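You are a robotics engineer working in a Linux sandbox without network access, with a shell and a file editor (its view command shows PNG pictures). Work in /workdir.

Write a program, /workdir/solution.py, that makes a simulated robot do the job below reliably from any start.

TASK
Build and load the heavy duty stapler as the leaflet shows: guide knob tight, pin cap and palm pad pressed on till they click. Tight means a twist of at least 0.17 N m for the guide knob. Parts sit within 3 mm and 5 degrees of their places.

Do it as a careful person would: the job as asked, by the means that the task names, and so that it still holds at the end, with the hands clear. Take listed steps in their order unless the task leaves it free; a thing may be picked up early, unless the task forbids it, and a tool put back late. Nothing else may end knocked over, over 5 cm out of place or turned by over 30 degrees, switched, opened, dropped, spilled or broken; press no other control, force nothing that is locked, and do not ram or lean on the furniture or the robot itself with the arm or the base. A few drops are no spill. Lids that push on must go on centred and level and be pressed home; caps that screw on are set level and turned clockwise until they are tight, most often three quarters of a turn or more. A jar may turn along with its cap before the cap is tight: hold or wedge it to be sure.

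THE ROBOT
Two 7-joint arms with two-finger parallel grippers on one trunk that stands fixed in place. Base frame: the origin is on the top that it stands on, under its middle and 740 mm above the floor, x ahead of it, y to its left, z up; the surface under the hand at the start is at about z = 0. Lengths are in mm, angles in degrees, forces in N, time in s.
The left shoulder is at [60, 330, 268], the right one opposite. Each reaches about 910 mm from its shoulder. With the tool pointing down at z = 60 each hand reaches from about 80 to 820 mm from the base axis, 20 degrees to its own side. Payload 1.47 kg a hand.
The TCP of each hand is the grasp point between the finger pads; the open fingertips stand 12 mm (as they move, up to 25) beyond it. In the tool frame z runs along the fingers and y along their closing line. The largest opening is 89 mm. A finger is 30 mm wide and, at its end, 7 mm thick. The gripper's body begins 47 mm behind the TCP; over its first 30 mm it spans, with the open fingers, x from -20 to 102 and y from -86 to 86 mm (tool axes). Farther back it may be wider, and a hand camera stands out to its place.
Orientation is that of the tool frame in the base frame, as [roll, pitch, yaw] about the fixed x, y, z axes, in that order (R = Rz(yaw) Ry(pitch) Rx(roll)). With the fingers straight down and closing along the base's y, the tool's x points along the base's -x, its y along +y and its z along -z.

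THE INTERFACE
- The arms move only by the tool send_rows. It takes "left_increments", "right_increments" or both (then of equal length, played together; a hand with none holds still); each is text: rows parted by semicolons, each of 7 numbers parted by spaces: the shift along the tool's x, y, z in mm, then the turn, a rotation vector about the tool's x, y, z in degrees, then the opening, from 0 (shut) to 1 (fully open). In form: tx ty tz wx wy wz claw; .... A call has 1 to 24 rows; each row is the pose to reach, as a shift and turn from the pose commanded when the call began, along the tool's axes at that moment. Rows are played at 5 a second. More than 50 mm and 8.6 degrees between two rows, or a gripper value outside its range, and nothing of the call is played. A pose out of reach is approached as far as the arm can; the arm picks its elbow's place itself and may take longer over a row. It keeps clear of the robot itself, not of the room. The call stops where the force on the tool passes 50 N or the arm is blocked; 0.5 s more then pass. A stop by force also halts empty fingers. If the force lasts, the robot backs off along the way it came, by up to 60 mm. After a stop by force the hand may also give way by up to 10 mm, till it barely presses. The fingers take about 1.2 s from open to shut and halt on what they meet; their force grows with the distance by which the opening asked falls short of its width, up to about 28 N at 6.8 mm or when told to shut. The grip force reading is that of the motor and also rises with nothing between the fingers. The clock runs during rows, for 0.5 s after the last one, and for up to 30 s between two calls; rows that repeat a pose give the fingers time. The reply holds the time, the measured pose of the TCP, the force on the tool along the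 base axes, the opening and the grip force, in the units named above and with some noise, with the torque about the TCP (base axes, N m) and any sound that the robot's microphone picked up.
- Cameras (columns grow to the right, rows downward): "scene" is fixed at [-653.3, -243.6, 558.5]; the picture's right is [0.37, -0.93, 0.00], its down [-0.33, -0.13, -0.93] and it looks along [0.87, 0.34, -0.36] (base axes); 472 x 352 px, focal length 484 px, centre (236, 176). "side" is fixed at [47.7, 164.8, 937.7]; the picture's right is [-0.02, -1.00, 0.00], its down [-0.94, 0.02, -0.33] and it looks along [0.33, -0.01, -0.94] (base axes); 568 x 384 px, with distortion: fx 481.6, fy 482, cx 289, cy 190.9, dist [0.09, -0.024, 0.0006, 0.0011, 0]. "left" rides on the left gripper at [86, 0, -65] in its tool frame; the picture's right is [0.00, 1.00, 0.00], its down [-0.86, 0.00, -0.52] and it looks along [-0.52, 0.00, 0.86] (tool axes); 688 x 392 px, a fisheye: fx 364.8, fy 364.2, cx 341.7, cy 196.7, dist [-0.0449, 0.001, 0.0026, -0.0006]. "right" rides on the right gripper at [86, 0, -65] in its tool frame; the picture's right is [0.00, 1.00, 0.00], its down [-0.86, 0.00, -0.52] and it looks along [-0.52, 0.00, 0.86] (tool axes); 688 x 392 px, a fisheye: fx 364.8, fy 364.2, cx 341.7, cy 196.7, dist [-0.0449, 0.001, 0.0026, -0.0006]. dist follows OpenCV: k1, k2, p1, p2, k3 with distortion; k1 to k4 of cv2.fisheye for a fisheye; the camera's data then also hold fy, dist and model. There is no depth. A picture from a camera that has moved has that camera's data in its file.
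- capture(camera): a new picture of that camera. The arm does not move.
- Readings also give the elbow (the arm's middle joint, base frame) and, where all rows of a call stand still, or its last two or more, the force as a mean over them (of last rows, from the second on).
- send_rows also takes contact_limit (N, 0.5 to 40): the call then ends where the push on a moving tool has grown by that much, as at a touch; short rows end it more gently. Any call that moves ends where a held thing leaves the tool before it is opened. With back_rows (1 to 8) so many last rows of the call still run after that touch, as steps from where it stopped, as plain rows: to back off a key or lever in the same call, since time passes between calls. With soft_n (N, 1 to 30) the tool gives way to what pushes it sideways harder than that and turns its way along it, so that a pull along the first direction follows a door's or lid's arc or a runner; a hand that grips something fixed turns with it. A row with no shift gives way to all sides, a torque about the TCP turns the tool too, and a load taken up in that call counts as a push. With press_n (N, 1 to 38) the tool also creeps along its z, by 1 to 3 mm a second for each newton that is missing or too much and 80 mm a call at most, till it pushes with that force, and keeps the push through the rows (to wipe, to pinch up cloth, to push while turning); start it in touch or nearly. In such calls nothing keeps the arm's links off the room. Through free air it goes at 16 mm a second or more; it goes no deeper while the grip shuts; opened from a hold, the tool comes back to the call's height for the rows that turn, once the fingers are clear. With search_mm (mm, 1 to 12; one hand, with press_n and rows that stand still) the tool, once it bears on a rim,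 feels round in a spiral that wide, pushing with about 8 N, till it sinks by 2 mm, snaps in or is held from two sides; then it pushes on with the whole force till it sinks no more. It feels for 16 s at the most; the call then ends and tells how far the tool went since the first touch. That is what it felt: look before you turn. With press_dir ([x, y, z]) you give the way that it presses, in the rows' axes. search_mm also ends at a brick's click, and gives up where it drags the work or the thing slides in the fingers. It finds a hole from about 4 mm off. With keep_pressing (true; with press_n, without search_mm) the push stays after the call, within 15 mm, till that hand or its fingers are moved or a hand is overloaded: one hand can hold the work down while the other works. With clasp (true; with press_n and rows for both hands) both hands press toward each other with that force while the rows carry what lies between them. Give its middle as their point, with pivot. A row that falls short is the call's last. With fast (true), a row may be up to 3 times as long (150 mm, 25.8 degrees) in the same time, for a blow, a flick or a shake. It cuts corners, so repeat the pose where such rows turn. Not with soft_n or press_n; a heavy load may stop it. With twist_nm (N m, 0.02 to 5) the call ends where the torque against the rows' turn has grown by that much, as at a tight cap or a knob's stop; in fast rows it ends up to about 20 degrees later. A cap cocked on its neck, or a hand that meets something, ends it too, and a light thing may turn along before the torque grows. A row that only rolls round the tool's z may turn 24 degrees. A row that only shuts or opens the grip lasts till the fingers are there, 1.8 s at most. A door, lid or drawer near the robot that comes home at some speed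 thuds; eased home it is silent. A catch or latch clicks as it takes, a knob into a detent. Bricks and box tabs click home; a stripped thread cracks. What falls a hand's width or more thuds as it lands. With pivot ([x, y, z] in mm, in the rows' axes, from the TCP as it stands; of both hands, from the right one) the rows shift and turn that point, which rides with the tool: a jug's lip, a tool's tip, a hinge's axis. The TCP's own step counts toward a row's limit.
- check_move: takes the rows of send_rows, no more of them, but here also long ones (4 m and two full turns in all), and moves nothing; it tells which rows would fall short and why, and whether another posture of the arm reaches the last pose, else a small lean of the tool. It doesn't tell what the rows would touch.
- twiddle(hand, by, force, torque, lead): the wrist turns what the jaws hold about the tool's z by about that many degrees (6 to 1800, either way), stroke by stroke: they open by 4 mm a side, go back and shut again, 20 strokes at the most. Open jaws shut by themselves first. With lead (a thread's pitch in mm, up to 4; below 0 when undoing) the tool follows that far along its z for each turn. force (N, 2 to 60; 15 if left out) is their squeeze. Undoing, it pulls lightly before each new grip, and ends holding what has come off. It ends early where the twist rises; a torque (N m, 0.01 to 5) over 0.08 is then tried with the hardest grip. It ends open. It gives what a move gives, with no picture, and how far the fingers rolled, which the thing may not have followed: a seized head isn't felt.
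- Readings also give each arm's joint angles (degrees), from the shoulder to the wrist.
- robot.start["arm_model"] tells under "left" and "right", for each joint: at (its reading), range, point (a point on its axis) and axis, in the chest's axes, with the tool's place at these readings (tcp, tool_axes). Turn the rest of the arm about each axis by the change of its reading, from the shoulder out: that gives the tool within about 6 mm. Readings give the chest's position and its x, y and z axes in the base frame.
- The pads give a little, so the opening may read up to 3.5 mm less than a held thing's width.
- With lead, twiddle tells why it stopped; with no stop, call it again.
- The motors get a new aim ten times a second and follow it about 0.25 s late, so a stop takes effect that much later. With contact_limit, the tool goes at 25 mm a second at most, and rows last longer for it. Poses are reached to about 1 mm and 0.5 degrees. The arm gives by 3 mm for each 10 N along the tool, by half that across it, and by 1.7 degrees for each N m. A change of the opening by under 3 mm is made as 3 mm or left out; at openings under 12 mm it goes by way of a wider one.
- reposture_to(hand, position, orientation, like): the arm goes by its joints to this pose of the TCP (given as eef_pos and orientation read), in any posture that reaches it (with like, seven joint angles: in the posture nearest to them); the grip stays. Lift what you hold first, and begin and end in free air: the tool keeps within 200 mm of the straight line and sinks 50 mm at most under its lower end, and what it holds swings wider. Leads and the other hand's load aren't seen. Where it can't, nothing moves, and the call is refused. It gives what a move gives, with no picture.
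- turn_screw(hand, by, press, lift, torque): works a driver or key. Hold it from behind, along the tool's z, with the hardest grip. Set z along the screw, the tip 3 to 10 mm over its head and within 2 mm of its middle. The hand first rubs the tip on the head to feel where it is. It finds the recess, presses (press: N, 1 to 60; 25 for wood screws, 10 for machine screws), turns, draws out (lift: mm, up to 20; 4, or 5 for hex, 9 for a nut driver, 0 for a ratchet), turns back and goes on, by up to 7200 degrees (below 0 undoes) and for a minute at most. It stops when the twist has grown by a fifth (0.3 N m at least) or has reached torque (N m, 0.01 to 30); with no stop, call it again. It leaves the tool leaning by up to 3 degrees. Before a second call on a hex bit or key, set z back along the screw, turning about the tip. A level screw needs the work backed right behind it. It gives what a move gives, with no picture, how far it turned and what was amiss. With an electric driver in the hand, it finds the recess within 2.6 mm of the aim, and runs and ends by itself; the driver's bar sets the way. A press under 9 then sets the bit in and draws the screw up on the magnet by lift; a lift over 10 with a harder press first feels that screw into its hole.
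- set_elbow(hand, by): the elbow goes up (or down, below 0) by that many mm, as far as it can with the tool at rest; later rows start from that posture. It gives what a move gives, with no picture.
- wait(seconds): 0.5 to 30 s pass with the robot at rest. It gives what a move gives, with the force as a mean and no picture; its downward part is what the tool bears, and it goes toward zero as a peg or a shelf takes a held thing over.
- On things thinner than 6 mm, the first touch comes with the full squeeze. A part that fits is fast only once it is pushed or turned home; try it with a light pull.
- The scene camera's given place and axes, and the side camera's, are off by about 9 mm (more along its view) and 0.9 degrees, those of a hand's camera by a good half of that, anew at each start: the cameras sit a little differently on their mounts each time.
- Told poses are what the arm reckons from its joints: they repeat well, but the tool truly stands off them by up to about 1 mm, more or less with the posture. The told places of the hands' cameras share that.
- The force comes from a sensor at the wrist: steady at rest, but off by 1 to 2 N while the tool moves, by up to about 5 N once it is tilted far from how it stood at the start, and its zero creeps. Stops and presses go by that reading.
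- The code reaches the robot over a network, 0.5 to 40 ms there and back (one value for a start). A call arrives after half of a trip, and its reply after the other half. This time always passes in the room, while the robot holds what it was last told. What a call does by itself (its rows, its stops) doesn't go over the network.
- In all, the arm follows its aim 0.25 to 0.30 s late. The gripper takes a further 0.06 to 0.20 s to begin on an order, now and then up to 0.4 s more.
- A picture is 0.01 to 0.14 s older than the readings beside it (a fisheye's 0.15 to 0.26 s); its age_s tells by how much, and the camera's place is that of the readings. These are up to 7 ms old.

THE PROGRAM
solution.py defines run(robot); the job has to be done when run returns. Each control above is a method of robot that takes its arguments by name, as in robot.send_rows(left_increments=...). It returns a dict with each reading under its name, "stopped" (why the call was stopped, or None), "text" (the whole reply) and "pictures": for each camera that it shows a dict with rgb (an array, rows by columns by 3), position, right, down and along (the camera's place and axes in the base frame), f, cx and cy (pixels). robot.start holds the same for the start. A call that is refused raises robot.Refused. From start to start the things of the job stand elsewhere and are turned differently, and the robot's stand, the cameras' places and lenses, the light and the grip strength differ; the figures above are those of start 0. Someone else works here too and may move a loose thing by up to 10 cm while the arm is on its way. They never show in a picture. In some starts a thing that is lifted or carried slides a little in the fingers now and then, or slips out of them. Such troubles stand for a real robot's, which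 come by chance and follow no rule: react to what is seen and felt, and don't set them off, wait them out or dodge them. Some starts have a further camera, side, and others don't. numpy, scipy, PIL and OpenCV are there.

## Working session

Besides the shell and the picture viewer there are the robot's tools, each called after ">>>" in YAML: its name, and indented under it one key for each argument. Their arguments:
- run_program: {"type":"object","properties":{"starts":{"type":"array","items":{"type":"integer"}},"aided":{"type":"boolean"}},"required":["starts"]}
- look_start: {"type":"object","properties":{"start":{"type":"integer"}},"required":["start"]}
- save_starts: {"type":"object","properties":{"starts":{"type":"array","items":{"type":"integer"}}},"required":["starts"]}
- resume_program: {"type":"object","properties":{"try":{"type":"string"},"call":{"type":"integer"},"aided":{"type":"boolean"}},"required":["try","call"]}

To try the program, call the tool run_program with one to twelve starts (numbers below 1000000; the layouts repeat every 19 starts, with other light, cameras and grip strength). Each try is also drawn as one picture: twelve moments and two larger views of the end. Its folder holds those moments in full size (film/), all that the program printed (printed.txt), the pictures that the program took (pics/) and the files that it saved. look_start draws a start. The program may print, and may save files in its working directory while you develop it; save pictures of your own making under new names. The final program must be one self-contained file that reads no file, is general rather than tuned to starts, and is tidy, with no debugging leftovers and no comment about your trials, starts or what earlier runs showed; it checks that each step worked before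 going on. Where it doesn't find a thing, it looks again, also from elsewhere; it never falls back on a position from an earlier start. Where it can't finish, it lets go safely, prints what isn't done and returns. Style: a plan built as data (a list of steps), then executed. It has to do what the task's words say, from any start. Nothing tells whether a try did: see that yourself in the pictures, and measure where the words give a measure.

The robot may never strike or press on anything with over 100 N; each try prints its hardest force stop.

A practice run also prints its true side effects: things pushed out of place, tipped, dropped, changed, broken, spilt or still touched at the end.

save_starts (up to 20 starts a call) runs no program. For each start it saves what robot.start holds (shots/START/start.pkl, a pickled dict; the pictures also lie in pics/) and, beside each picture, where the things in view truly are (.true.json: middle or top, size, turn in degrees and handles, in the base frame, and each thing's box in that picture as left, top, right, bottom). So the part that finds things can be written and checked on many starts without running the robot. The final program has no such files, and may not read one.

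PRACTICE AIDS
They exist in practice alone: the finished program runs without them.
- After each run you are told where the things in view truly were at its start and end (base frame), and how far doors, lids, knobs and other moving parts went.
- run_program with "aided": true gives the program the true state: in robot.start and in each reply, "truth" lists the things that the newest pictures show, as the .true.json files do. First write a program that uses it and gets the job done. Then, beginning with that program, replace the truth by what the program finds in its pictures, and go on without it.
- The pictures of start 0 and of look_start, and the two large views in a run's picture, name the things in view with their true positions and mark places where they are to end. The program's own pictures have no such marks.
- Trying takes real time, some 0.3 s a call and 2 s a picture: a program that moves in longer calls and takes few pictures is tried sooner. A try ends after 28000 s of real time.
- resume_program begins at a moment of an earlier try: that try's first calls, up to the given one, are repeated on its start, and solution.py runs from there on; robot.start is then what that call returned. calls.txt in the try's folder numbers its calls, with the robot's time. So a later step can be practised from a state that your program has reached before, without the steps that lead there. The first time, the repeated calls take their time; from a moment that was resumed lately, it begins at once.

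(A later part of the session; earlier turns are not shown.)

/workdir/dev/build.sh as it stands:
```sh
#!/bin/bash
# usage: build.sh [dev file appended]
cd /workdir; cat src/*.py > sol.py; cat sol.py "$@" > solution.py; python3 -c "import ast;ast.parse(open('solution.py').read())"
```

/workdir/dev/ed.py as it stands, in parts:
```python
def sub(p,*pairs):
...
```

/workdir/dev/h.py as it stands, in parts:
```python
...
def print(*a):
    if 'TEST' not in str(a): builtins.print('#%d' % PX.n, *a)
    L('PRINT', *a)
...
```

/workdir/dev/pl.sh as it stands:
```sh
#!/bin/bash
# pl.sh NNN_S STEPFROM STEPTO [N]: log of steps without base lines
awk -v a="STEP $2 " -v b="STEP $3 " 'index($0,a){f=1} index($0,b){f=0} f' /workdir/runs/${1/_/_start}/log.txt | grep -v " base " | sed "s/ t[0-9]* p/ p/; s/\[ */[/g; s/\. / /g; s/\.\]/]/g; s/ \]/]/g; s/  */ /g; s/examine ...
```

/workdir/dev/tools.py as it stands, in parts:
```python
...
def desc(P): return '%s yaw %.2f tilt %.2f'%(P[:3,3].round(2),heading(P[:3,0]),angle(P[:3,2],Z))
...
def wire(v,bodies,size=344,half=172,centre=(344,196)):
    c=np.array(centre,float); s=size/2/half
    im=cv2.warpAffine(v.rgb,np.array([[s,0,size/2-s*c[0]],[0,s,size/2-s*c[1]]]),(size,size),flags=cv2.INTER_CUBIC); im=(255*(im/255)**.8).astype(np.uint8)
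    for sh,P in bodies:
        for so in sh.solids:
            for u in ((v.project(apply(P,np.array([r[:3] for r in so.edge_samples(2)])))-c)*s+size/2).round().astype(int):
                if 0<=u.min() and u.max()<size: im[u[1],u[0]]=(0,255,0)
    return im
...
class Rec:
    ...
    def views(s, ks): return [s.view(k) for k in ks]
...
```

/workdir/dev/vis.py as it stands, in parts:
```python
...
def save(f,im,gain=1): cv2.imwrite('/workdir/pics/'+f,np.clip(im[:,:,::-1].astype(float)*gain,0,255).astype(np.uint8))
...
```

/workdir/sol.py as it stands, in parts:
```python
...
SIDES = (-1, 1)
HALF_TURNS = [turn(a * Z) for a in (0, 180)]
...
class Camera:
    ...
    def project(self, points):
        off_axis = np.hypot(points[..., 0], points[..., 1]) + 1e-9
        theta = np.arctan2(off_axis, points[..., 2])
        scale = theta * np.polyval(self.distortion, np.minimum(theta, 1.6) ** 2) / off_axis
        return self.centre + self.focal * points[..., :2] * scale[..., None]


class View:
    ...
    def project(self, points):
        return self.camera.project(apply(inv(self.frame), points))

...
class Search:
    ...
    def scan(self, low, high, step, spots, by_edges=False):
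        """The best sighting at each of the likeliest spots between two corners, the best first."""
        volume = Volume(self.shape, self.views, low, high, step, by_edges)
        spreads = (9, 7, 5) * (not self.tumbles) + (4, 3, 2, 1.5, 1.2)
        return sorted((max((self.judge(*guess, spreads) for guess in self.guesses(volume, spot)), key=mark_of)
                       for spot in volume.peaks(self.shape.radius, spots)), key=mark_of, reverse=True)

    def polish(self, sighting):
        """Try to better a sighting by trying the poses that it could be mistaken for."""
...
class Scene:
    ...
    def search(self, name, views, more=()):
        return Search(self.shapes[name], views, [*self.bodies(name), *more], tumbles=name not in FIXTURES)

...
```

```bash
cd /workdir && sed -n 80,140p dev/tools.py; for r in 7287 4707 9418; do echo == $r; cat runs/046_start$r/printed.txt | cut -c1-100; done; dev/pl.sh 046_7287 9 10 40
```

```text
    U,V=np.meshgrid(u,w); W=U*0+val
    P=np.stack({'z':(U,V,W),'x':(W,U,V),'y':(U,W,V)}[axis],-1)
    im=np.mean([cv2.remap(c.rgb,c.project(apply(F,P)).astype(np.float32),None,cv2.INTER_CUBIC) for c in (v if isinstance(v,list) else [v])],0)
    im=(255*(im/255)**gam).astype(np.uint8)
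    for a in range(int(np.ceil(ur[0]/5))*5,int(ur[1]),5):
        for b in range(int(np.ceil(vr[0]/5))*5,int(vr[1]),5):
            cv2.circle(im,(int(np.argmin(abs(u-a))),int(np.argmin(abs(w-b)))),int(a%10==0 and b%10==0),(0,255,0),-1)
    for a in range(int(np.ceil(ur[0]/10))*10,int(ur[1]),10): cv2.putText(im,str(a),(int(np.argmin(abs(u-a)))-10,11),0,.38,(255,0,0),1)
    for b in range(int(np.ceil(vr[0]/10))*10,int(vr[1]),10): cv2.putText(im,str(b),(0,int(np.argmin(abs(w-b)))+4),0,.38,(255,0,0),1)
    return im
TN = {'stapler base':'base','staple magazine':'magazine','sprung pusher':'pusher','stapler lever':'lever','copper staple strip':'strip','stapler leaflet':'leaflet','small parts board':'small board','long parts board':'long board'}
SHAPES = FIXTURES | {s.name: s.shape for s in PLAN}; STEP = {s.name: s for s in PLAN}
class Rec:
    """a run logged by dev/h.py"""
    def __init__(s, d):
        s.L = pickle.load(open(glob.glob(f'/workdir/runs/{d.replace("_","_start") if "start" not in d else d}/log.pkl')[0], 'rb')); s.P = s.L.get('pics') or [p for f in sorted(glob.glob(f'/workdir/runs/{d.replace("_","_start")}/chunk_*.pkl')) for p in pickle.load(open(f, 'rb'))]; st = s.L['start']
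        s.hand = Hand(None, 'left', dict(st)); s.sc = Scene(s.hand, {x.name: x.shape for x in PLAN}); s.cam = s.sc.camera; s.told = s.cam.mount
        s.cam.mount, s.cam.table = s.L['mount'], s.L['table']
    def view(s, k):
        p = s.P[k]; v = View(s.cam, cv2.imdecode(p['png'], 1), p['tool'], p['width']); v.truth = p['truth']; return v
    def views(s, ks): return [s.view(k) for k in ks]
    def at(s, k):
        s.sc.places = dict(s.P[k]['places'])
        if s.sc.places.pop('wall', None) is not None: s.sc.places['walls'] = shift(s.sc.places['long board'][0, 3] - 760, 525)
        return s.sc
    def terr(s, k, name, P):
        ts = [t for j in np.atleast_1d(k) for t in s.P[j]['truth'] if TN.get(t['name'], t['name']) in name]
        if not ts: return None
        t = min(ts, key=lambda t: norm(apply(TO_BENCH, t['centre']) - P[:3, 3])); return P[:3, 3] - apply(TO_BENCH, t['centre']) * (1, 1, name not in FIXTURES)
    def find(s, step, by): return [k for k, p in enumerate(s.P) if p['step'] == step and by in p['by']]
== 7287
#1414 lever: it slipped out of the fingers
#1822 hinge pin: there is no room to take it
#1935 hinge pin: there is no free way for the hand
#2020 hinge pin: there is no room to take it
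#2131 hinge pin: there is no room to take it
#2217 hinge pin: there is no room to take it
#2330 hinge pin: there is no room to take it
#2331 FAILED hinge pin
#2331 t3596 pics 411 real 5483 cpu 884
== 4707
#1262 lever: there is no free way for the hand
#1493 lever: there is no free way for the hand
#1695 lever: there is no free way for the hand
#1918 lever: there is no free way for the hand
#2114 lever: there is no free way for the hand
#2341 lever: there is no free way for the hand
#2342 FAILED lever
#2342 t3642 pics 393 real 5642 cpu 1052
== 9418
#258 anvil: there is no room to take it
#379 anvil: the fingers did not close on it
#475 anvil: it is no longer where it was
#599 anvil: it is no longer where it was
#695 anvil: it is no longer where it was
#814 anvil: it is no longer where it was
#816 FAILED anvil
#883 guide knob: it is no longer where it was
#2036 hinge pin: the fingers met something
#2130 hinge pin: the fingers met something
#2254 hinge pin: the fingers met something
#2740 ALL DONE
#2740 t4008 pics 487 real 5784 cpu 885
#1684 p269 STEP 9 hinge pin
#1696 p272 ex hinge pin 0.93 [49 65 0] [-506.4 35.5 24.6] err[-0.2 0.2 0.6] tilt 90/90 
#1696 p272 grasp c5 w18/32 f179 l8>f177 l10
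#1706 p273 PRINT hinge pin: TEST drop at [-164.5 -87.2 131.9] w0
#1739 p281 survey missing []
#1752 p284 ex hinge pin 0.70 [31 77 0] [-278.2 -104.1 6.8] err[-0.3 -0.2 -0.2] tilt 84/95 
#1808 p296 ex lever 1.10 [64 81 0] [-328.2 145.4 88.8] err[0.6 0.4 -0.2] HOME [0.7 0.6 -0.3] 0.1
#1822 p299 ex hinge pin 0.71 [32 77 1] [-278.3 -104.4 6.7] err[-0.4 -0.5 -0.3] tilt 84/95 
#1822 p299 grasp None
#1822 p299 grasp None
#1822 p299 grasp None
#1822 p299 PRINT hinge pin: there is no room to take it
#1851 p306 survey missing []
#1864 p309 ex hinge pin 0.70 [30 78 0] [-278.4 -103.9 6.8] err[-0.5 0 -0.2] tilt 84/95 
#1920 p321 ex lever 1.11 [65 82 0] [-328.3 145.2 88.8] err[0.5 0.3 -0.2] HOME [0.7 0.5 -0.2] 0.1
#1934 p324 ex hinge pin 0.70 [30 78 0] [-278.3 -104.3 6.5] err[-0.4 -0.4 -0.5] tilt 84/95 
#1934 p324 grasp None
#1934 p324 grasp c51 w18/25 f37 l-34>f135 l-34
#1935 p324 PRINT hinge pin: there is no free way for the hand
#1952 p327 ex hinge pin 0.70 [30 77 0] [-278.1 -103.9 6.6] err[-0.2 0.1 -0.4] tilt 84/95 
#2006 p339 ex lever 1.08 [62 81 0] [-328.3 145.2 89] err[0.5 0.2 -0] HOME [0.7 0.6 -0.2] 0.1
#2020 p342 ex hinge pin 0.70 [30 78 0] [-278.1 -104.1 6.2] err[-0.2 -0.1 -0.8] tilt 84/95 
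#2020 p342 grasp None
#2020 p342 grasp None
#2020 p342 grasp None
#2020 p342 PRINT hinge pin: there is no room to take it
#2048 p349 survey missing []
#2061 p352 ex hinge pin 0.69 [30 75 0] [-278.3 -104.2 6.4] err[-0.4 -0.3 -0.6] tilt 84/95 
#2117 p364 ex lever 1.09 [63 82 0] [-328.3 145.2 88.8] err[0.5 0.3 -0.2] HOME [0.7 0.5 -0.4] 0.1
#2131 p367 ex hinge pin 0.69 [30 77 0] [-278 -104.1 6.2] err[-0.1 -0.2 -0.8] tilt 84/95 
#2131 p367 grasp None
#2131 p367 grasp None
#2131 p367 grasp None
#2131 p367 PRINT hinge pin: there is no room to take it
#2147 p370 ex hinge pin 0.70 [30 77 1] [-278.4 -104.1 6.7] err[-0.5 -0.2 -0.3] tilt 84/95 
#2203 p382 ex lever 1.11 [64 81 0] [-328.3 145.3 89] err[0.5 0.3 -0] HOME [0.7 0.6 -0.2] 0.0
#2217 p385 ex hinge pin 0.69 [30 75 0] [-278.5 -104.1 6.5] err[-0.6 -0.1 -0.5] tilt 84/95 
#2217 p385 grasp None
#2217 p385 grasp None
#2217 p385 grasp None
```

```bash
cd /workdir && dev/pl.sh 046_9418 0 1 60; cat src/45_find.py
```

```text
#1 p0 STEP 0 anvil
#68 p16 survey missing []
#85 p19 ex anvil 1.26 [91 91 17] [-687 34.8 4.7] err[0.3 -0.6 -0.3] 
#85 p19 grasp c2 w26/40 f133 l0>f182 l0
#98 p20 PRINT anvil: TEST drop at [-82.6 -85 79.5] w0
#128 p27 survey missing ['anvil']
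#178 p39 comb [-359.9 270.5 80.5]
#191 p42 ex anvil 0.64 [39 0 0] [-369 267.9 66.2] err[101.2 209.2 40.2] tilt 22/90 
#258 p57 ex anvil 0.62 [35 0 0] [-369.4 267.7 65.3] err[100.8 209 39.3] tilt 22/90 
#258 p57 grasp None
#258 p57 grasp None
#258 p57 grasp None
#258 p57 PRINT anvil: there is no room to take it
#291 p65 survey missing []
#305 p68 ex anvil 1.15 [68 0 0] [-219 129.9 29.8] err[251.2 71.2 3.8] tilt 90/90 
#373 p83 ex anvil 1.20 [74 0 1] [-220.5 129 34.7] err[249.7 70.3 8.7] tilt 114/90 
#373 p83 grasp None
#373 p83 grasp c157 w36/50 f180 l-14>f135 l10
#379 p84 PRINT anvil: the fingers did not close on it
#400 p87 ex anvil 1.15 [71 0 0] [-220.7 130 34.5] err[249.5 71.3 8.5] tilt 115/90 
#468 p102 ex anvil 1.16 [69 0 0] [-221.6 130.3 36.3] err[248.6 71.6 10.3] tilt 115/90 
#468 p102 grasp None
#468 p102 grasp c153 w36/50 f0 l15>f135 l-10
#475 p103 PRINT anvil: it is no longer where it was
#507 p110 survey missing []
#524 p113 ex anvil 1.13 [70 0 0] [-222.3 130.7 37] err[247.9 72 11] tilt 113/90 
#595 p128 ex anvil 1.19 [74 0 0] [-220.7 129.7 36] err[249.5 71 10] tilt 102/90 
#595 p128 grasp None
#595 p128 grasp c139 w36/50 f180 l-32>f269 l58
#599 p129 PRINT anvil: it is no longer where it was
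#620 p132 ex anvil 1.26 [78 0 0] [-218.9 129 32.9] err[251.3 70.4 6.9] tilt 101/90 
#691 p147 ex anvil 1.32 [78 0 0] [-218.5 128.9 32.4] err[251.8 70.2 6.4] tilt 101/90 
#691 p147 grasp None
#691 p147 grasp None
#691 p147 grasp c126 w38/52 f180 l-40>f270 l61
#695 p148 PRINT anvil: it is no longer where it was
#725 p155 survey missing []
#742 p158 ex anvil 1.22 [72 0 0] [-219.2 128.4 33.2] err[251 69.7 7.2] tilt 101/90 
#810 p173 ex anvil 1.33 [79 0 0] [-219.5 127.6 33.9] err[250.7 68.9 7.9] tilt 101/90 
#810 p173 grasp None
#810 p173 grasp None
#810 p173 grasp c142 w38/52 f180 l-30>f268 l59
#814 p174 PRINT anvil: it is no longer where it was
#816 p174 PRINT FAILED anvil
# ---------------------------------------------------------------- finding things

FREE = np.array([5, 5, 5, 10, 10, 10.0])
LEVEL = np.array([5, 5, 5, 0.02, 0.02, 10])
SURFACES = (0.0, 8.0, 18.0)
PROBES = 80


def mark_of(sighting):
    return sighting[0]


def agreement(shape, place, views):
    """A mark of about 1 for a good match: are the shape's edges seen, and its paints in its outline but not round it?

    In front of something of like paint, the edges count for the paint too.  Stripes must show where they are due.
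    """
    edges, inside, outside = np.array([0, shape.radius / 2]), np.array([0, 0, 10.0]), np.array([0, 10.0])
    stripes = []
    points, normals = shape.faces[shape.probes, :3], shape.faces[shape.probes, 3:]
    halo, paints = points + (4 + shape.radius / 15) * normals, shape.paints[shape.probes]
    for view in views:
        matches = view.match_edges(shape, place, 1.2)
        if matches:
            weights = matches.lengths * np.where(matches.contour, 1, 0.3)
            edges += weights @ (matches.strengths * np.exp(-0.5 * matches.offsets ** 2)), weights.sum()
        eye = apply(inv(place), view.eye)
        sight = unit(eye - points)
        facing = dot(normals, sight)
        mirrors_table = (paints == "steel") & ((2 * facing[:, None] * normals - sight) @ place[2, :3] < 0)
        shown = (facing > 0.1) & ~mirrors_table & ~shape.hides(points, eye)
        beside = ~shape.hides(2 * halo - eye, eye, 2.0)
        in_sight = view.sees(apply(place, points))[0]
        for paint in set(paints):
            k = shown & (paints == paint)
            votes, told = view.votes(apply(place, points[k]), paint)
            inside += np.array([votes, in_sight[k] & ~told, np.where(in_sight[k], 1, 0.15)]) @ facing[k]
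            votes, told = view.votes(apply(place, halo[beside & (paints == paint)]), paint)
            outside += np.maximum(votes, 0).sum(), told.sum()
        if len(shape.stripes):
            stripes += list(view.stripes(shape, place))
    edges = edges[0] / edges[1]
    if len(stripes) > 5:
        edges = min(edges + 0.7 * np.mean(stripes), 0.1 + 3 * np.mean(stripes))
    agreement.last = np.array([edges, inside[0] / inside[2], outside[0] / outside[1]])  # DEV
    return edges + (0.5 * inside[0] + 0.8 * edges * inside[1]) / inside[2] - 0.7 * outside[0] / outside[1]


class Volume:
    """A box of voxels, each holding how far the views agree that it has one of the shape's paints."""

    def __init__(self, shape, views, low, high, step, by_edges=False):
        self.low, self.step = np.asarray(low, float), step
        axes = [np.arange(a, b, step) for a, b in zip(low, high)]
        self.size, points = np.array([len(a) for a in axes]), grid(*axes)
        paints = list(dict.fromkeys(shape.paints[shape.probes]))
        self.layers = []
        for paint in paints:
            total, count = sum(np.array(view.votes(points, paint, by_edges)) for view in views)
            self.layers.append(ndimage.gaussian_filter(((total - 0.5) / (count + 1)).reshape(self.size), 0.7))
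        self.layers = np.array(self.layers)
        k = shape.probes[np.linspace(0, len(shape.probes) - 1, PROBES).astype(int)]
        halo = shape.faces[k, :3] + 14 * shape.faces[k, 3:]
        self.outside, self.normals = shape.distance(halo) > 10, shape.faces[k, 3:]
        self.probes = np.vstack([shape.faces[k, :3], halo])
        self.layer = np.array([paints.index(p) for p in shape.paints[np.r_[k, k]]])

    def peaks(self, radius, count):
        """The middles of the most marked blobs of about that radius."""
        sigma = np.clip(radius / 4, 3, 10) / self.step
        smooth = ndimage.gaussian_filter(np.maximum(self.layers[0] + 0.4, 0), (sigma, sigma, min(sigma, 1)))
        smooth -= 0.7 * ndimage.uniform_filter(smooth, (round(12 * sigma), round(12 * sigma), 1))
        top = smooth.max(2)
        spots = np.argwhere(top == ndimage.maximum_filter(top, round(4 * sigma) + 1))
        heights = top[tuple(spots.T)]
        spots = spots[np.argsort(-heights)[:min(count, max(1, np.sum(heights > 0.3 * heights.max())))]]
        return self.low + self.step * np.c_[spots, smooth.argmax(2)[tuple(spots.T)]]

    def values(self, places):
        points = self.probes @ places[:, :3, :3].transpose(0, 2, 1) + places[:, None, :3, 3]
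        i, j, k = np.clip(np.int32((points - self.low) / self.step + 0.5), 0, self.size - 1).transpose(2, 0, 1)
        values = np.where(points[..., 2] > -2, self.layers[self.layer, i, j, k], -1)
        sideways = self.outside & (np.abs(places[:, 2, :3] @ self.normals.T) < 0.6)
        return values[:, :PROBES].mean(1) - 0.4 * (values[:, PROBES:] * sideways).sum(1) / (sideways.sum(1) + 0.1)

    def climb(self, places, strides, chance):
        """Let each pose wander uphill in ever smaller steps; gives the poses and their values."""
        values = self.values(places)
        for scale in np.geomspace(1, 0.08, 70):
            steps, trials = chance.normal(size=(len(places), 6)) * strides * scale, places.copy()
            trials[:, :3, 3] += steps[:, :3]
            trials[:, :3, :3] = Rotation.from_rotvec(steps[:, 3:], degrees=True).as_matrix() @ places[:, :3, :3]
            new = self.values(trials)
            places, values = np.where((new > values)[:, None, None], trials, places), np.maximum(new, values)
        return places, values


def mix_ups(shape):
    """Changes of pose in a shape's own frame: turned over, moved along or about an axis, swung about an end."""
    strides = np.diag(np.r_[np.clip((shape.high - shape.low) / 10, 2.5, 4), [min(12, 300 / shape.radius)] * 3])
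    changes = [nudged(np.eye(4), k * stride) for k in (1, -1, 2.5, -2.5) for stride in strides]
    flips = [turn(180 * axis) for axis in (X, Y, Z)]
    if shape.long:
        waist = shape.skin[np.abs(shape.skin[:, 1]) < 15, 2]
        flips += [shift(z=waist.min() + waist.max()) @ flip for flip in flips[:2]]
        changes += [shift(y=s * y) @ flip for flip in HALF_TURNS for y in range(8, 25, 4) for s in SIDES]
        changes += [shift(y=end) @ turn(a * axis) @ shift(y=-end)
                    for end in (-120, 120) for axis in (X, Z) for a in (2, -2, 5, -5)]
    return [*flips, *changes, *flips]


class Search:
    """The search for one shape in some views, among known bodies.  A sighting is a (mark, pose) pair."""

    def __init__(self, shape, views, bodies, tumbles=True):
        self.shape, self.bodies, self.tumbles = shape, bodies, tumbles
        self.views = [view.among(bodies) for view in views]
        self.chance = np.random.default_rng(0)

    def judge(self, guess, leeway, spreads=(4, 3, 2, 1.5, 1.2)):
        """Fit the shape from a guess and mark the result; one that floats, sinks in or lies oddly loses."""
        place = fit(self.shape, guess, self.views, leeway, spreads)
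        gap = abs(clearance(apply(place, self.shape.skin), self.bodies).min()) * self.tumbles
        return (agreement(self.shape, place, self.views) - 0.03 * np.clip(gap - 1.5, 0, 15) - 0.06 * (leeway is FREE)
                + 0.02 * place[2, :3] @ self.shape.ups[0]), place

    def guesses(self, volume, spot):
        """Likely poses round a spot, each with the leeway that it has."""
        shape, found = self.shape, []
        around = np.arange(-120, 121, 8) if shape.long else [-10, 0, 10]
        near = spot * (1, 1, 0) + grid(around, around, [1])
        floors = [z for z in SURFACES if np.any(np.abs(clearance(near + z * Z, self.bodies) - 1) < 1.5)]
        lies = [(swing(up, Z), z - (shape.corners @ up).min())
                for up in shape.ups for z in (floors if self.tumbles else [0])]
        for lie, height in lies + [(swing(shape.ups[0], Z), None), (None, None)] * self.tumbles:
            if lie is None:
                places = np.array([pose(spot, axes) for axes in Rotation.random(48, self.chance).as_matrix()])
            else:
                places = np.array([pose(spot) @ turn(a * Z) @ lie for a in range(0, 360, 15)])
            if height is not None:
                places[:, 2, 3] = height
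            strides = np.r_[1, 1, height is None, lie is None, lie is None, 1] * np.repeat([shape.radius / 5, 20], 3)
            places, values = volume.climb(places, strides, self.chance)
            kept = []
            for k in np.argsort(-values):
                if len(kept) < (4 if lie is None else 2) and not any(
                        np.all(np.less(shape.apart(places[k], places[j]), (shape.radius / 4, 22))) for j in kept):
                    kept.append(k)
            found += [(values[k], places[k], FREE if lie is None else LEVEL) for k in kept]
        best = max(value for value, _, leeway in found if leeway is LEVEL)
        return [(place, leeway) for value, place, leeway in found if value > best - 0.3]

    def scan(self, low, high, step, spots, by_edges=False):
        """The best sighting at each of the likeliest spots between two corners, the best first."""
        volume = Volume(self.shape, self.views, low, high, step, by_edges)
        spreads = (9, 7, 5) * (not self.tumbles) + (4, 3, 2, 1.5, 1.2)
        return sorted((max((self.judge(*guess, spreads) for guess in self.guesses(volume, spot)), key=mark_of)
                       for spot in volume.peaks(self.shape.radius, spots)), key=mark_of, reverse=True)

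    def polish(self, sighting):
        """Try to better a sighting by trying the poses that it could be mistaken for."""
        shape, best = self.shape, sighting
        for change in mix_ups(shape):
            guess = best[1] @ change
            ups = (guess[:3, :3] @ shape.twins[:, :3, :3] @ shape.ups.T).transpose(0, 2, 1).reshape(-1, 3)
            levelling = turn_of(swing(ups[np.argmax(ups[:, 2])], Z))
            if norm(levelling) < 15:
                best = max(best, self.judge(nudged(guess, np.r_[0, 0, 0, levelling]), LEVEL), key=mark_of)
            if norm(levelling) > 1.5:
                best = max(best, self.judge(guess, FREE), key=mark_of)
        return best if best[0] < sighting[0] + 0.04 else self.polish(best)


def find_leaflet(views, bodies, base):
    """The pose of the leaflet, which stands behind the stapler's base."""
    views = [view.among(bodies) for view in views]
    volume = Volume(LEAFLET, views, base[:3, 3] + (-450, 80, 2), base[:3, 3] + (450, 330, 8), 5)
    places = np.array([base @ shift(x, y) @ turn(a * Z)
                       for x, y, a in grid(range(-200, 201, 10), range(230, 350, 5), range(-16, 17, 2))])
    return fit(LEAFLET, places[np.argmax(volume.values(places))], views, (1, 1, 0.02, 0.002, 0.002, 1), (9, 7, 5, 3, 2))


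def find_corner(views, bodies):
    """The pose of the room's corner: the walls stand where the table ends, to the left and behind."""
    views, corner = [view.among(bodies) for view in views], np.zeros(3)
    reach = np.arange(0, 400, 5)
    for start, way in (((-720, 150, 0), -X), ((-760, 350, 0), Y)):
        points = start + grid(reach, range(-90, 91, 10)) @ np.array([way, np.cross(Z, way)])
        grey = sum(view.votes(points, "grey")[0] for view in views).reshape(len(reach), -1).sum(1)
        corner += (way @ start + reach[np.argmin(np.cumsum(grey))]) * way
    return pose(corner)


def find_in_fingers(shape, place, view):
    """The mark and pose of a held part that was at that pose and may have slid or swung between the pads.

    One view tells little of a small part's swing, so that needs strong signs.
    """
    across, up = view.tool[:3, 1], way_out(view.tool)
    skin = apply(place, shape.skin)
    gaps = view.fingers.distance(apply(inv(view.tool), skin))
    pivot = pose(skin[gaps < gaps.min() + 1].mean(0), np.c_[np.cross(across, up), across, up])
    sightings, doubt = [], 0.01 if shape.long else 0.35
    for drop, swung in grid([0, -1.5, 2, 4, 6, 9], [0, -5, 5, -11, 11, -18, 18, -27, 27]):
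        moved = pivot @ shift(z=-drop) @ turn(swung * Y)
        for cost, leeway in ((0, (0.1, 0.1, 5, 0.1, 0.1, 0.1)), (doubt, (0.1, 0.1, 5, 0.1, 10, 0.1)),
                             (doubt + 0.08, (5, 0.1, 5, 0.1, 10, 3))):
            if cost or not swung:
                found = fit(shape, moved @ inv(pivot) @ place, [view], leeway, pivot=moved)
                cost += np.dot(apart(place, found), (0.004, 0.003)) + 0.05 * max((found - place)[2, 3] - 1, 0)
                sightings.append((agreement(shape, found, [view]) - cost, found))
    return max(sightings, key=mark_of)
```

```bash
cd /workdir && dev/py <<'E'
R=Rec('046_9418')
for k in (27,65,110,155):
    ks=[j for j in range(k-8,k) if 'survey' in R.P[j]['by']]
    sc=R.at(ks[-1]); sc.places.pop('anvil',None); V=R.views(ks)
    s=sc.search('anvil',V)
    r=s.scan((-920,-170,2),(-20,520,45),4,8)
    print(k,len(ks),[(round(m,2),P[:3,3].round()) for m,P in r])
    r=s.scan((-500,30,2),(-440,90,45),2,2,by_edges=True)
    print('   near',[(round(m,2),desc(P)) for m,P in r])
ims=[]
for v in V:
    px=v.project(np.array([[-470,59,26.]]))[0]
    if 20<px[0]<668 and 20<px[1]<372: ims.append(wire(v,[],size=240,half=45,centre=px))
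save('/tmp/a.png',np.hstack(ims)) if False else cv2.imwrite('/tmp/a.png',np.hstack(ims)[...,::-1])
E
```

```text
27 7 [(np.float64(0.26), array([-478.,   53.,   39.])), (np.float64(0.22), array([-159.,  232.,   28.])), (np.float64(0.14), array([-191.,   65.,   13.]))]
   near [(np.float64(0.15), '[-471.63   52.71   30.57] yaw -96.87 tilt 90.00'), (np.float64(0.14), '[-478.96   43.31   33.52] yaw -10.47 tilt 56.64')]
65 8 [(np.float64(0.7), array([-224.,  130.,   34.])), (np.float64(0.43), array([-224.,   92.,   34.])), (np.float64(0.4), array([-223.,  110.,   32.])), (np.float64(0.34), array([-162.,  249.,   24.])), (np.float64(0.03), array([-472.,   57.,   57.])), (np.float64(-0.01), array([-190.,  118.,   10.]))]
   near [(np.float64(0.34), '[-484.29   49.66   39.5 ] yaw 162.98 tilt 0.00'), (np.float64(0.24), '[-478.43   47.66   39.63] yaw -132.17 tilt 0.00')]
110 7 [(np.float64(0.16), array([-153.,  235.,   24.])), (np.float64(0.12), array([-477.,   53.,   40.]))]
   near [(np.float64(0.31), '[-500.9    41.04   51.07] yaw -2.12 tilt 90.51'), (np.float64(0.16), '[-482.26   53.93   42.05] yaw -161.43 tilt 0.00')]
155 7 [(np.float64(0.23), array([-477.,   54.,   39.])), (np.float64(0.21), array([-154.,  247.,   24.])), (np.float64(0.14), array([-192.,   63.,   13.])), (np.float64(0.08), array([-190.,   62.,   13.]))]
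   near [(np.float64(0.2), '[-479.21   48.17   38.23] yaw -133.36 tilt 0.00'), (np.float64(0.09), '[-479.8    44.78   29.29] yaw -144.18 tilt 90.00')]
```

View /tmp/a.png

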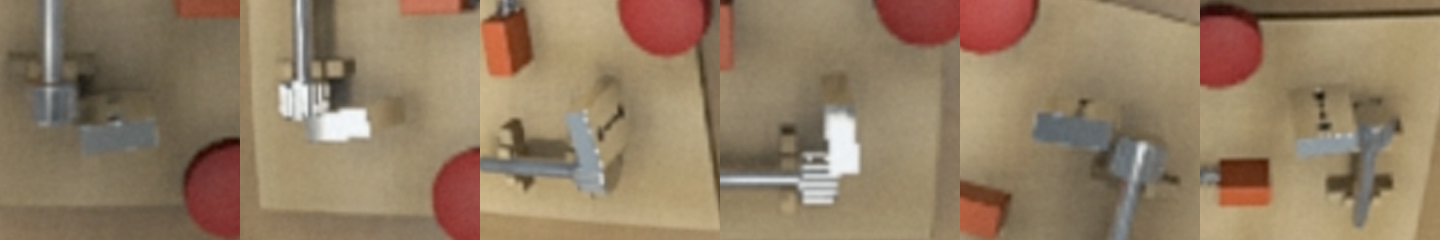

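```bash
cd /workdir/dev && python3 - <<'E'
from ed import sub
sub('20',('''              ups=(Z, Y, -Z), twins=HALF_TURNS, stripes=[np.r_[s * x, 0, 5, Z, Y] for s in SIDES for x in (2, 3, 4, 5)])''',
'''              ups=(Z, Y, X, -Z), twins=HALF_TURNS,
              stripes=[np.r_[s * x, 0, 5, Z, Y] for s in SIDES for x in (2, 3, 4, 5)])'''))
E
cd .. && bash dev/build.sh && dev/py <<'E'
R=Rec('046_9418')
for k in (27,65,110,155):
    ks=[j for j in range(k-8,k) if 'survey' in R.P[j]['by']]
    sc=R.at(ks[-1]); sc.places.pop('anvil',None); V=R.views(ks)
    s=sc.search('anvil',V)
    r=s.scan((-920,-170,2),(-20,520,45),4,5)
    print(k,len(ks),[(round(float(m),2),P[:3,3].round()) for m,P in r])
    x=[q for q in r if q[1][0,3]<-450]
    if x: m,P=s.polish(x[0]); print('   pol',m,desc(P))
E
cat src/40_view.py
```

```text
27 7 [(1.17, array([-471.,   58.,   25.])), (0.28, array([-224.,   54.,   31.])), (0.23, array([-159.,  232.,   28.]))]
   pol 1.2360962849995643 [-470.17   57.89   25.47] yaw 20.49 tilt 90.00
65 8 [(0.68, array([-224.,  130.,   34.])), (0.51, array([-472.,   56.,   25.])), (0.34, array([-223.,  124.,   33.])), (0.05, array([-189.,  123.,   32.])), (-0.03, array([-189.,  106.,   11.]))]
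   pol 1.0672949388128887 [-470.17   57.75   25.87] yaw 3.72 tilt 90.00
110 7 [(0.6, array([-471.,   58.,   26.])), (0.2, array([-158.,  237.,   23.]))]
   pol 1.1669341654761807 [-470.33   58.23   25.84] yaw -23.44 tilt 90.00
155 7 [(1.23, array([-470.,   58.,   26.])), (0.3, array([-154.,  253.,   24.])), (0.16, array([-192.,   65.,   14.])), (0.06, array([-207.,   71.,   26.]))]
   pol 1.263853958333763 [-470.17   57.98   25.53] yaw -24.46 tilt 90.00
# ---------------------------------------------------------------- pictures

def tones_of(rgb):
    """For each pixel, the logarithms of red over green, of green over blue, and of green."""
    level = np.log(cv2.GaussianBlur(rgb.astype(np.float32), (0, 0), 1.0) + 4)
    return level @ np.float32([[1, -1, 0], [0, 1, -1], [0, 1, 0]]).T


# A pixel has a paint as far as each weighted sum of its tones, less the table's, has gone from one bound to the other.
PAINTS = {
    "grey": [((0.55, 0.83, 0), -0.08, -0.2), ((0, 1, 0), -0.7, -0.5)],
    "black": [((0.3, 0.5, 1), -0.5, -0.9), ((1, 0, 0), 0.2, 0.1), ((0, 1, 0), 0.4, 0.2), ((0, 1, 0), -0.7, -0.5)],
    "blue": [((0, 1, 0), -0.42, -0.6)],
    "yellow": [((-3, 1, 0), 0.12, 0.3), ((0, 1, 0), 0.2, 0.4)],
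    "copper": [((1, -0.3, 0), 0.03, 0.08), ((1, 0, 0), 0.02, 0.08), ((1, -0.4, 0), 0.32, 0.22)],
    "orange": [((1, -0.4, 0), 0.17, 0.3), ((1, -1, 0), 0.85, 0.65)],
    "red": [((1, -1, 0), 0.5, 0.75), ((1, 0, 0), 0.3, 0.45)],
    "board": [((1, -0.5, 0), 0.0, -0.03), ((0, 1, 0), -0.2, -0.1)],
}
PAINTS["steel"] = PAINTS["grey"]
LOOK_ALIKES = [{"grey", "steel", "black"}, {"copper", "orange"}, {"orange", "red"}]


class Camera:
    """A hand camera: its pose in the tool frame and the table's tones, both found as the job goes on."""

    def __init__(self, picture, tool):
        axes = Rotation.from_matrix(np.c_[picture["right"], picture["down"], picture["along"]]).as_matrix()
        self.mount = self.told = inv(tool) @ TO_BENCH @ pose(picture["position"], axes)
        self.focal = np.array([picture["f"], picture["fy"]])
        self.centre = np.array([picture["cx"], picture["cy"]])
        self.distortion = np.r_[picture["dist"][::-1], 1]
        self.size = np.array(picture["rgb"].shape[1::-1])
        self.table = np.zeros(2, np.float32)
        spots = (np.dstack(np.meshgrid(*[np.arange(0, n, 2) for n in self.size])) + 0.01 - self.centre) / self.focal
        thetas = np.linspace(0, 1.6, 200)
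        theta = np.interp(norm(spots, axis=2), thetas * np.polyval(self.distortion, thetas ** 2), thetas)
        self.rays = np.float32(np.dstack([unit(spots) * np.sin(theta)[..., None], np.cos(theta)]))

    def project(self, points):
        off_axis = np.hypot(points[..., 0], points[..., 1]) + 1e-9
        theta = np.arctan2(off_axis, points[..., 2])
        scale = theta * np.polyval(self.distortion, np.minimum(theta, 1.6) ** 2) / off_axis
        return self.centre + self.focal * points[..., :2] * scale[..., None]


class View:
    """A picture, with the pose and opening that the hand had."""

    def __init__(self, camera, rgb, tool, opening):
        self.camera, self.rgb, self.tool, self.opening = camera, rgb, tool, opening
        self.fingers = fingers(round(opening, 1))
        level = cv2.GaussianBlur(rgb.astype(np.float32), (0, 0), 0.7)
        channels = level @ np.float32([[1, 1, 1], [3.5, -3.5, 0], [1.5, 1.5, -3]]).T / 3
        self.slopes = [cv2.Sobel(channels, -1, 1 - k, k, scale=1 / 8) for k in (0, 1)]
        self.grain = np.median(norm(self.slopes[0][::3, ::3], axis=2))
        self.paints, self.patches, self.taken = {}, {}, {}
        self.known_edges = np.zeros(rgb.shape[:2], np.uint8)
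        self.depth = np.full(camera.rays.shape[:2], np.inf, np.float32)

    @property
    def frame(self):
        return self.tool @ self.camera.mount

    @property
    def eye(self):
        return self.frame[:3, 3]

    def project(self, points):
        return self.camera.project(apply(inv(self.frame), points))

    def painted(self, paint):
        """For each pixel, from -1 to 1: how surely it has that paint."""
        if paint not in self.paints:
            tones = tones_of(self.rgb)
            tones[..., :2] -= self.camera.table
            some = tones[::4, ::4].reshape(-1, 3)
            tones[..., 2] -= np.median(some[np.argsort(norm(some[:, :2], axis=1))[:len(some) // 3], 2])
            self.paints[paint] = np.float16(2 * np.prod([np.clip((tones @ np.float32(weights) - a) / (b - a), 0, 1)
                                                         for weights, a, b in PAINTS[paint]], axis=0) - 1)
        return self.paints[paint]

    def draw(self, shape, place):
        """For each solid in view: its paint, a window of the picture at half size, and its depths there."""
        back = inv(place) @ self.frame
        for solid in shape.solids:
            pixels = self.project(apply(place, solid.frame)) / 2
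            low, high = np.int32(np.clip([pixels.min(0) - 1, pixels.max(0) + 2], 0, self.camera.size // 2))
            if np.all(low < high):
                window = np.s_[low[1]:high[1], low[0]:high[0]]
                rays = self.camera.rays[window] @ np.float32(back[:3, :3].T)
                yield solid.paint, window, solid.depths(back[:3, 3], rays)

    def strokes(self, shape, place):
        """The ends, in the picture, of short lines along the shape's edges."""
        points, tangents = shape.outline(apply(inv(place), self.eye))[:2]
        ends = points[:, None] + 0.6 * shape.spacing * np.reshape(SIDES, (2, 1)) * tangents[:, None]
        return np.int32(self.project(apply(place, ends)).round())

    def among(self, bodies):
        """This view, knowing what the fingers and these (shape, pose) pairs cover of it."""
        view = copy.copy(self)
        view.known_edges, layers = self.known_edges.copy(), defaultdict(self.depth.copy)
        for shape, place in [(self.fingers, self.tool), *bodies]:
            key = id(shape), (inv(place) @ self.frame).tobytes()
            if key not in self.patches:
                self.patches[key] = list(self.draw(shape, place)), list(self.strokes(shape, place))
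            patches, strokes = self.patches[key]
            cv2.polylines(view.known_edges, strokes, False, 1, 3)
            for paint, window, depths in patches:
                layers[paint][window] = np.minimum(layers[paint][window], depths + 12 * (paint == "board"))
        depth = np.min(list(layers.values()), axis=0)
        view.depth = cv2.erode(depth, None)
        view.taken = {paint: cv2.dilate(np.uint8(layer < depth + 1), None) > 0 for paint, layer in layers.items()}
        return view

    def sees(self, points):
        """Which points are in sight, and their columns and rows."""
        pixels = np.int32(self.project(points).round())
        inside = np.clip(pixels, 4, self.camera.size - 5)
        columns, rows = inside.T
        near = norm(points - self.eye, axis=1) < self.depth[rows // 2, columns // 2] + 4
        return np.all(pixels == inside, axis=1) & near, columns, rows

    @cached_property
    def busy(self):
        """For each pixel, 1 if it lies among sharp edges that no known body accounts for, and -1 if not."""
        slope = np.hypot(*(slope[..., 0] for slope in self.slopes))
        edges = (slope > 2 + 1.5 * np.median(slope)) & (cv2.dilate(self.known_edges, None) == 0)
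        disc = cv2.getStructuringElement(cv2.MORPH_ELLIPSE, (31, 31))
        return 2 * np.float32(cv2.morphologyEx(np.uint8(edges), cv2.MORPH_CLOSE, disc)) - 1

    def votes(self, points, paint, by_edges=False):
        """How surely each point is in front of that paint, and whether the view can tell.

        In front of a known body of like paint it can only tell by strange edges.
        """
        seen, columns, rows = self.sees(points)
        values = np.float32(self.painted(paint)[rows, columns])
        for other, mask in self.taken.items():
            alike = other == paint or any({other, paint} <= paints for paints in LOOK_ALIKES)
            if alike and by_edges:
                values = np.where(mask[rows // 2, columns // 2], self.busy[rows, columns], values)
            elif alike or other is None:
                seen &= ~mask[rows // 2, columns // 2]
        return values * seen, seen

    def stripes(self, shape, place):
        """For each of the shape's striped spots that is in sight, from 0 to 1: how clearly it shows stripes."""
        eye, rows = apply(inv(place), self.eye), shape.stripes
        rows = rows[(dot(rows[:, 3:6], unit(eye - rows[:, :3])) > 0.3) & self.sees(apply(place, rows[:, :3]))[0]]
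        lines = self.project(apply(place, rows[:, None, :3] + np.arange(-3, 4)[:, None] * rows[:, None, 6:]))
        along = unit(lines[:, -1:] - lines[:, :1])
        slopes = np.dstack([ndimage.map_coordinates(slope[..., 0], (lines[..., 1], lines[..., 0]), order=1)
                            for slope in self.slopes])
        across, beside = dot(slopes, along), dot(slopes, along[..., ::-1] * (1, -1))
        power = np.maximum(np.minimum(across.max(1), -across.min(1)) - np.abs(beside).mean(1) - 0.7 * self.grain, 0)
        return power / (power + 4)

    def edge_geometry(self, points, tangents):
        """For edge samples: pixel, normal in the picture, and pixels moved along it for each mm."""
        pixels = self.project(points)
        along = unit(self.project(points + 0.1 * tangents) - pixels)
        normals = along[..., ::-1] * (1, -1)
        across = unit(np.cross(points - self.eye, tangents))
        rate = dot(self.project(points + 0.1 * across) - pixels, normals) / 0.1
        return pixels, normals, across * rate[..., None]

    def match_edges(self, shape, place, spread):
        """Look for the shape's edges within about `spread` pixels of where they should be."""
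        points, tangents, lengths, contour = shape.outline(apply(inv(place), self.eye))
        points, tangents = apply(place, points), tangents @ place[:3, :3].T
        seen, columns, rows = self.sees(points)
        lengths = lengths * np.where(self.known_edges[rows, columns], 0.15, 1)
        if seen.sum() < 4:
            return None
        pixels, normals, rates = self.edge_geometry(points[seen], tangents[seen])
        along = normals[:, ::-1] * (1, -1)
        offsets = np.arange(-round(5 * spread) - 2, round(5 * spread) + 3) / 2
        lines = np.vstack([(pixels + k * along)[:, None] + offsets[:, None] * normals[:, None] for k in (-1.5, 0, 1.5)])
        dx, dy = (cv2.remap(slope, np.float32(lines), None, cv2.INTER_LINEAR).reshape(3, len(pixels), -1, 3).mean(0)
                  for slope in self.slopes)
        across, beside = (norm(dx * d[:, :1, None] + dy * d[:, 1:, None], axis=2) for d in (normals, along))
        before, here, after = across[:, :-2], across[:, 1:-1], across[:, 2:]
        power = np.maximum(here - 1.5 * beside[:, 1:-1] - 0.7 * self.grain, 0) * (here > before) * (here >= after)
        found = offsets[1:-1] + 0.25 * np.clip((after - before) / np.maximum(2 * here - before - after, 1e-6), -1, 1)
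        strength = power / (power + 4)
        best = np.arange(len(found)), np.argmax(strength * np.exp(-0.5 * (found / spread) ** 2), axis=1)
        foreshortening = norm(np.cross(unit(points[seen] - self.eye), tangents[seen]), axis=1)
        return Matches(points[seen], rates, found[best], strength[best], lengths[seen] * foreshortening, contour[seen])


@dataclass
class Matches:
    points: np.ndarray
    rates: np.ndarray
    offsets: np.ndarray
    strengths: np.ndarray
    lengths: np.ndarray
    contour: np.ndarray

    def weights(self, spread):
        return (self.strengths * self.lengths * np.where(self.contour, 1, 0.4)
                / (1 + (self.offsets / (0.6 * spread)) ** 2) ** 2)

    def jacobian(self, centre):
        """Pixels moved for each mm and degree by which the points are nudged about a centre."""
        return np.c_[self.rates, np.radians(np.cross(self.points - centre, self.rates))]


def fit(shape, place, views, leeway, spreads=(4, 3, 2, 1.5, 1.2), pivot=None):
    """Move the shape till its edges lie on those in the views.

    leeway tells how far it may go, in mm and degrees, along and about the axes of the pivot.
    """
    start = pose(place[:3, 3]) if pivot is None else pivot
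    axes = np.kron(np.eye(2), start[:3, :3])
    prior = axes @ np.diag(3.0 / np.square(leeway)) @ axes.T
    pivot, local = start, inv(start) @ place
    for spread in spreads:
        left, right = prior.copy(), prior @ step_between(pivot, start)
        for view in views:
            matches = view.match_edges(shape, pivot @ local, spread)
            if matches:
                jacobian = matches.jacobian(pivot[:3, 3])
                weighted = jacobian.T * matches.weights(spread)
                left, right = left + weighted @ jacobian, right + weighted @ matches.offsets
        pivot = nudged(pivot, np.linalg.solve(left, right))
    return pivot @ local


def fit_fingers(camera, views):
    """Shift the camera's mount till the fingers fit what stays dark in all views."""
    still = View(camera, np.sort([view.rgb for view in views], axis=0)[-2], np.eye(4), views[0].opening)
    camera.mount = camera.told
    points, normals = still.fingers.faces[still.fingers.probes, :3], still.fingers.faces[still.fingers.probes, 3:]
    halo = points + 4 * normals
    halo = halo[~still.fingers.hides(2 * halo - still.eye, still.eye, 1.0)]
    offset = max(grid(*[np.arange(-20, 21, 2)] * 3),
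                 key=lambda o: still.votes(points + o, "black")[0].mean() - still.votes(halo + o, "black")[0].mean())
    camera.mount = inv(fit(still.fingers, pose(offset), [still], (5, 5, 5, 0.002, 0.002, 0.002))) @ camera.told


def fit_mount(camera, views, base, spreads):
    """Adjust the camera's mount and the place of the stapler's base on the table till both fit all views."""
    base = on_table(base)
    for spread in spreads:
        left = np.diag(np.r_[spread ** 2 * np.repeat([1, 50], 3), 1, 1, 1e9, 1e9, 1e9, 30])
        right = left @ np.r_[step_between(camera.mount, camera.told), np.zeros(6)]
        for view in views:
            for shape, place in ((BASE, base), (view.fingers, view.tool)):
                matches = view.match_edges(shape, place, spread if shape is BASE else min(spread, 3))
                if matches:
                    jacobian = np.c_[-matches.jacobian(view.eye) @ np.kron(np.eye(2), view.tool[:3, :3]),
                                     matches.jacobian(base[:3, 3]) * (shape is BASE)]
                    weighted = jacobian.T * matches.weights(spread) * (1 if shape is BASE else 0.2)
                    left, right = left + weighted @ jacobian, right + weighted @ matches.offsets
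        step = np.linalg.solve(left, right)
        camera.mount, base = nudged(camera.mount, step[:6]), nudged(base, step[6:])
    return base
```

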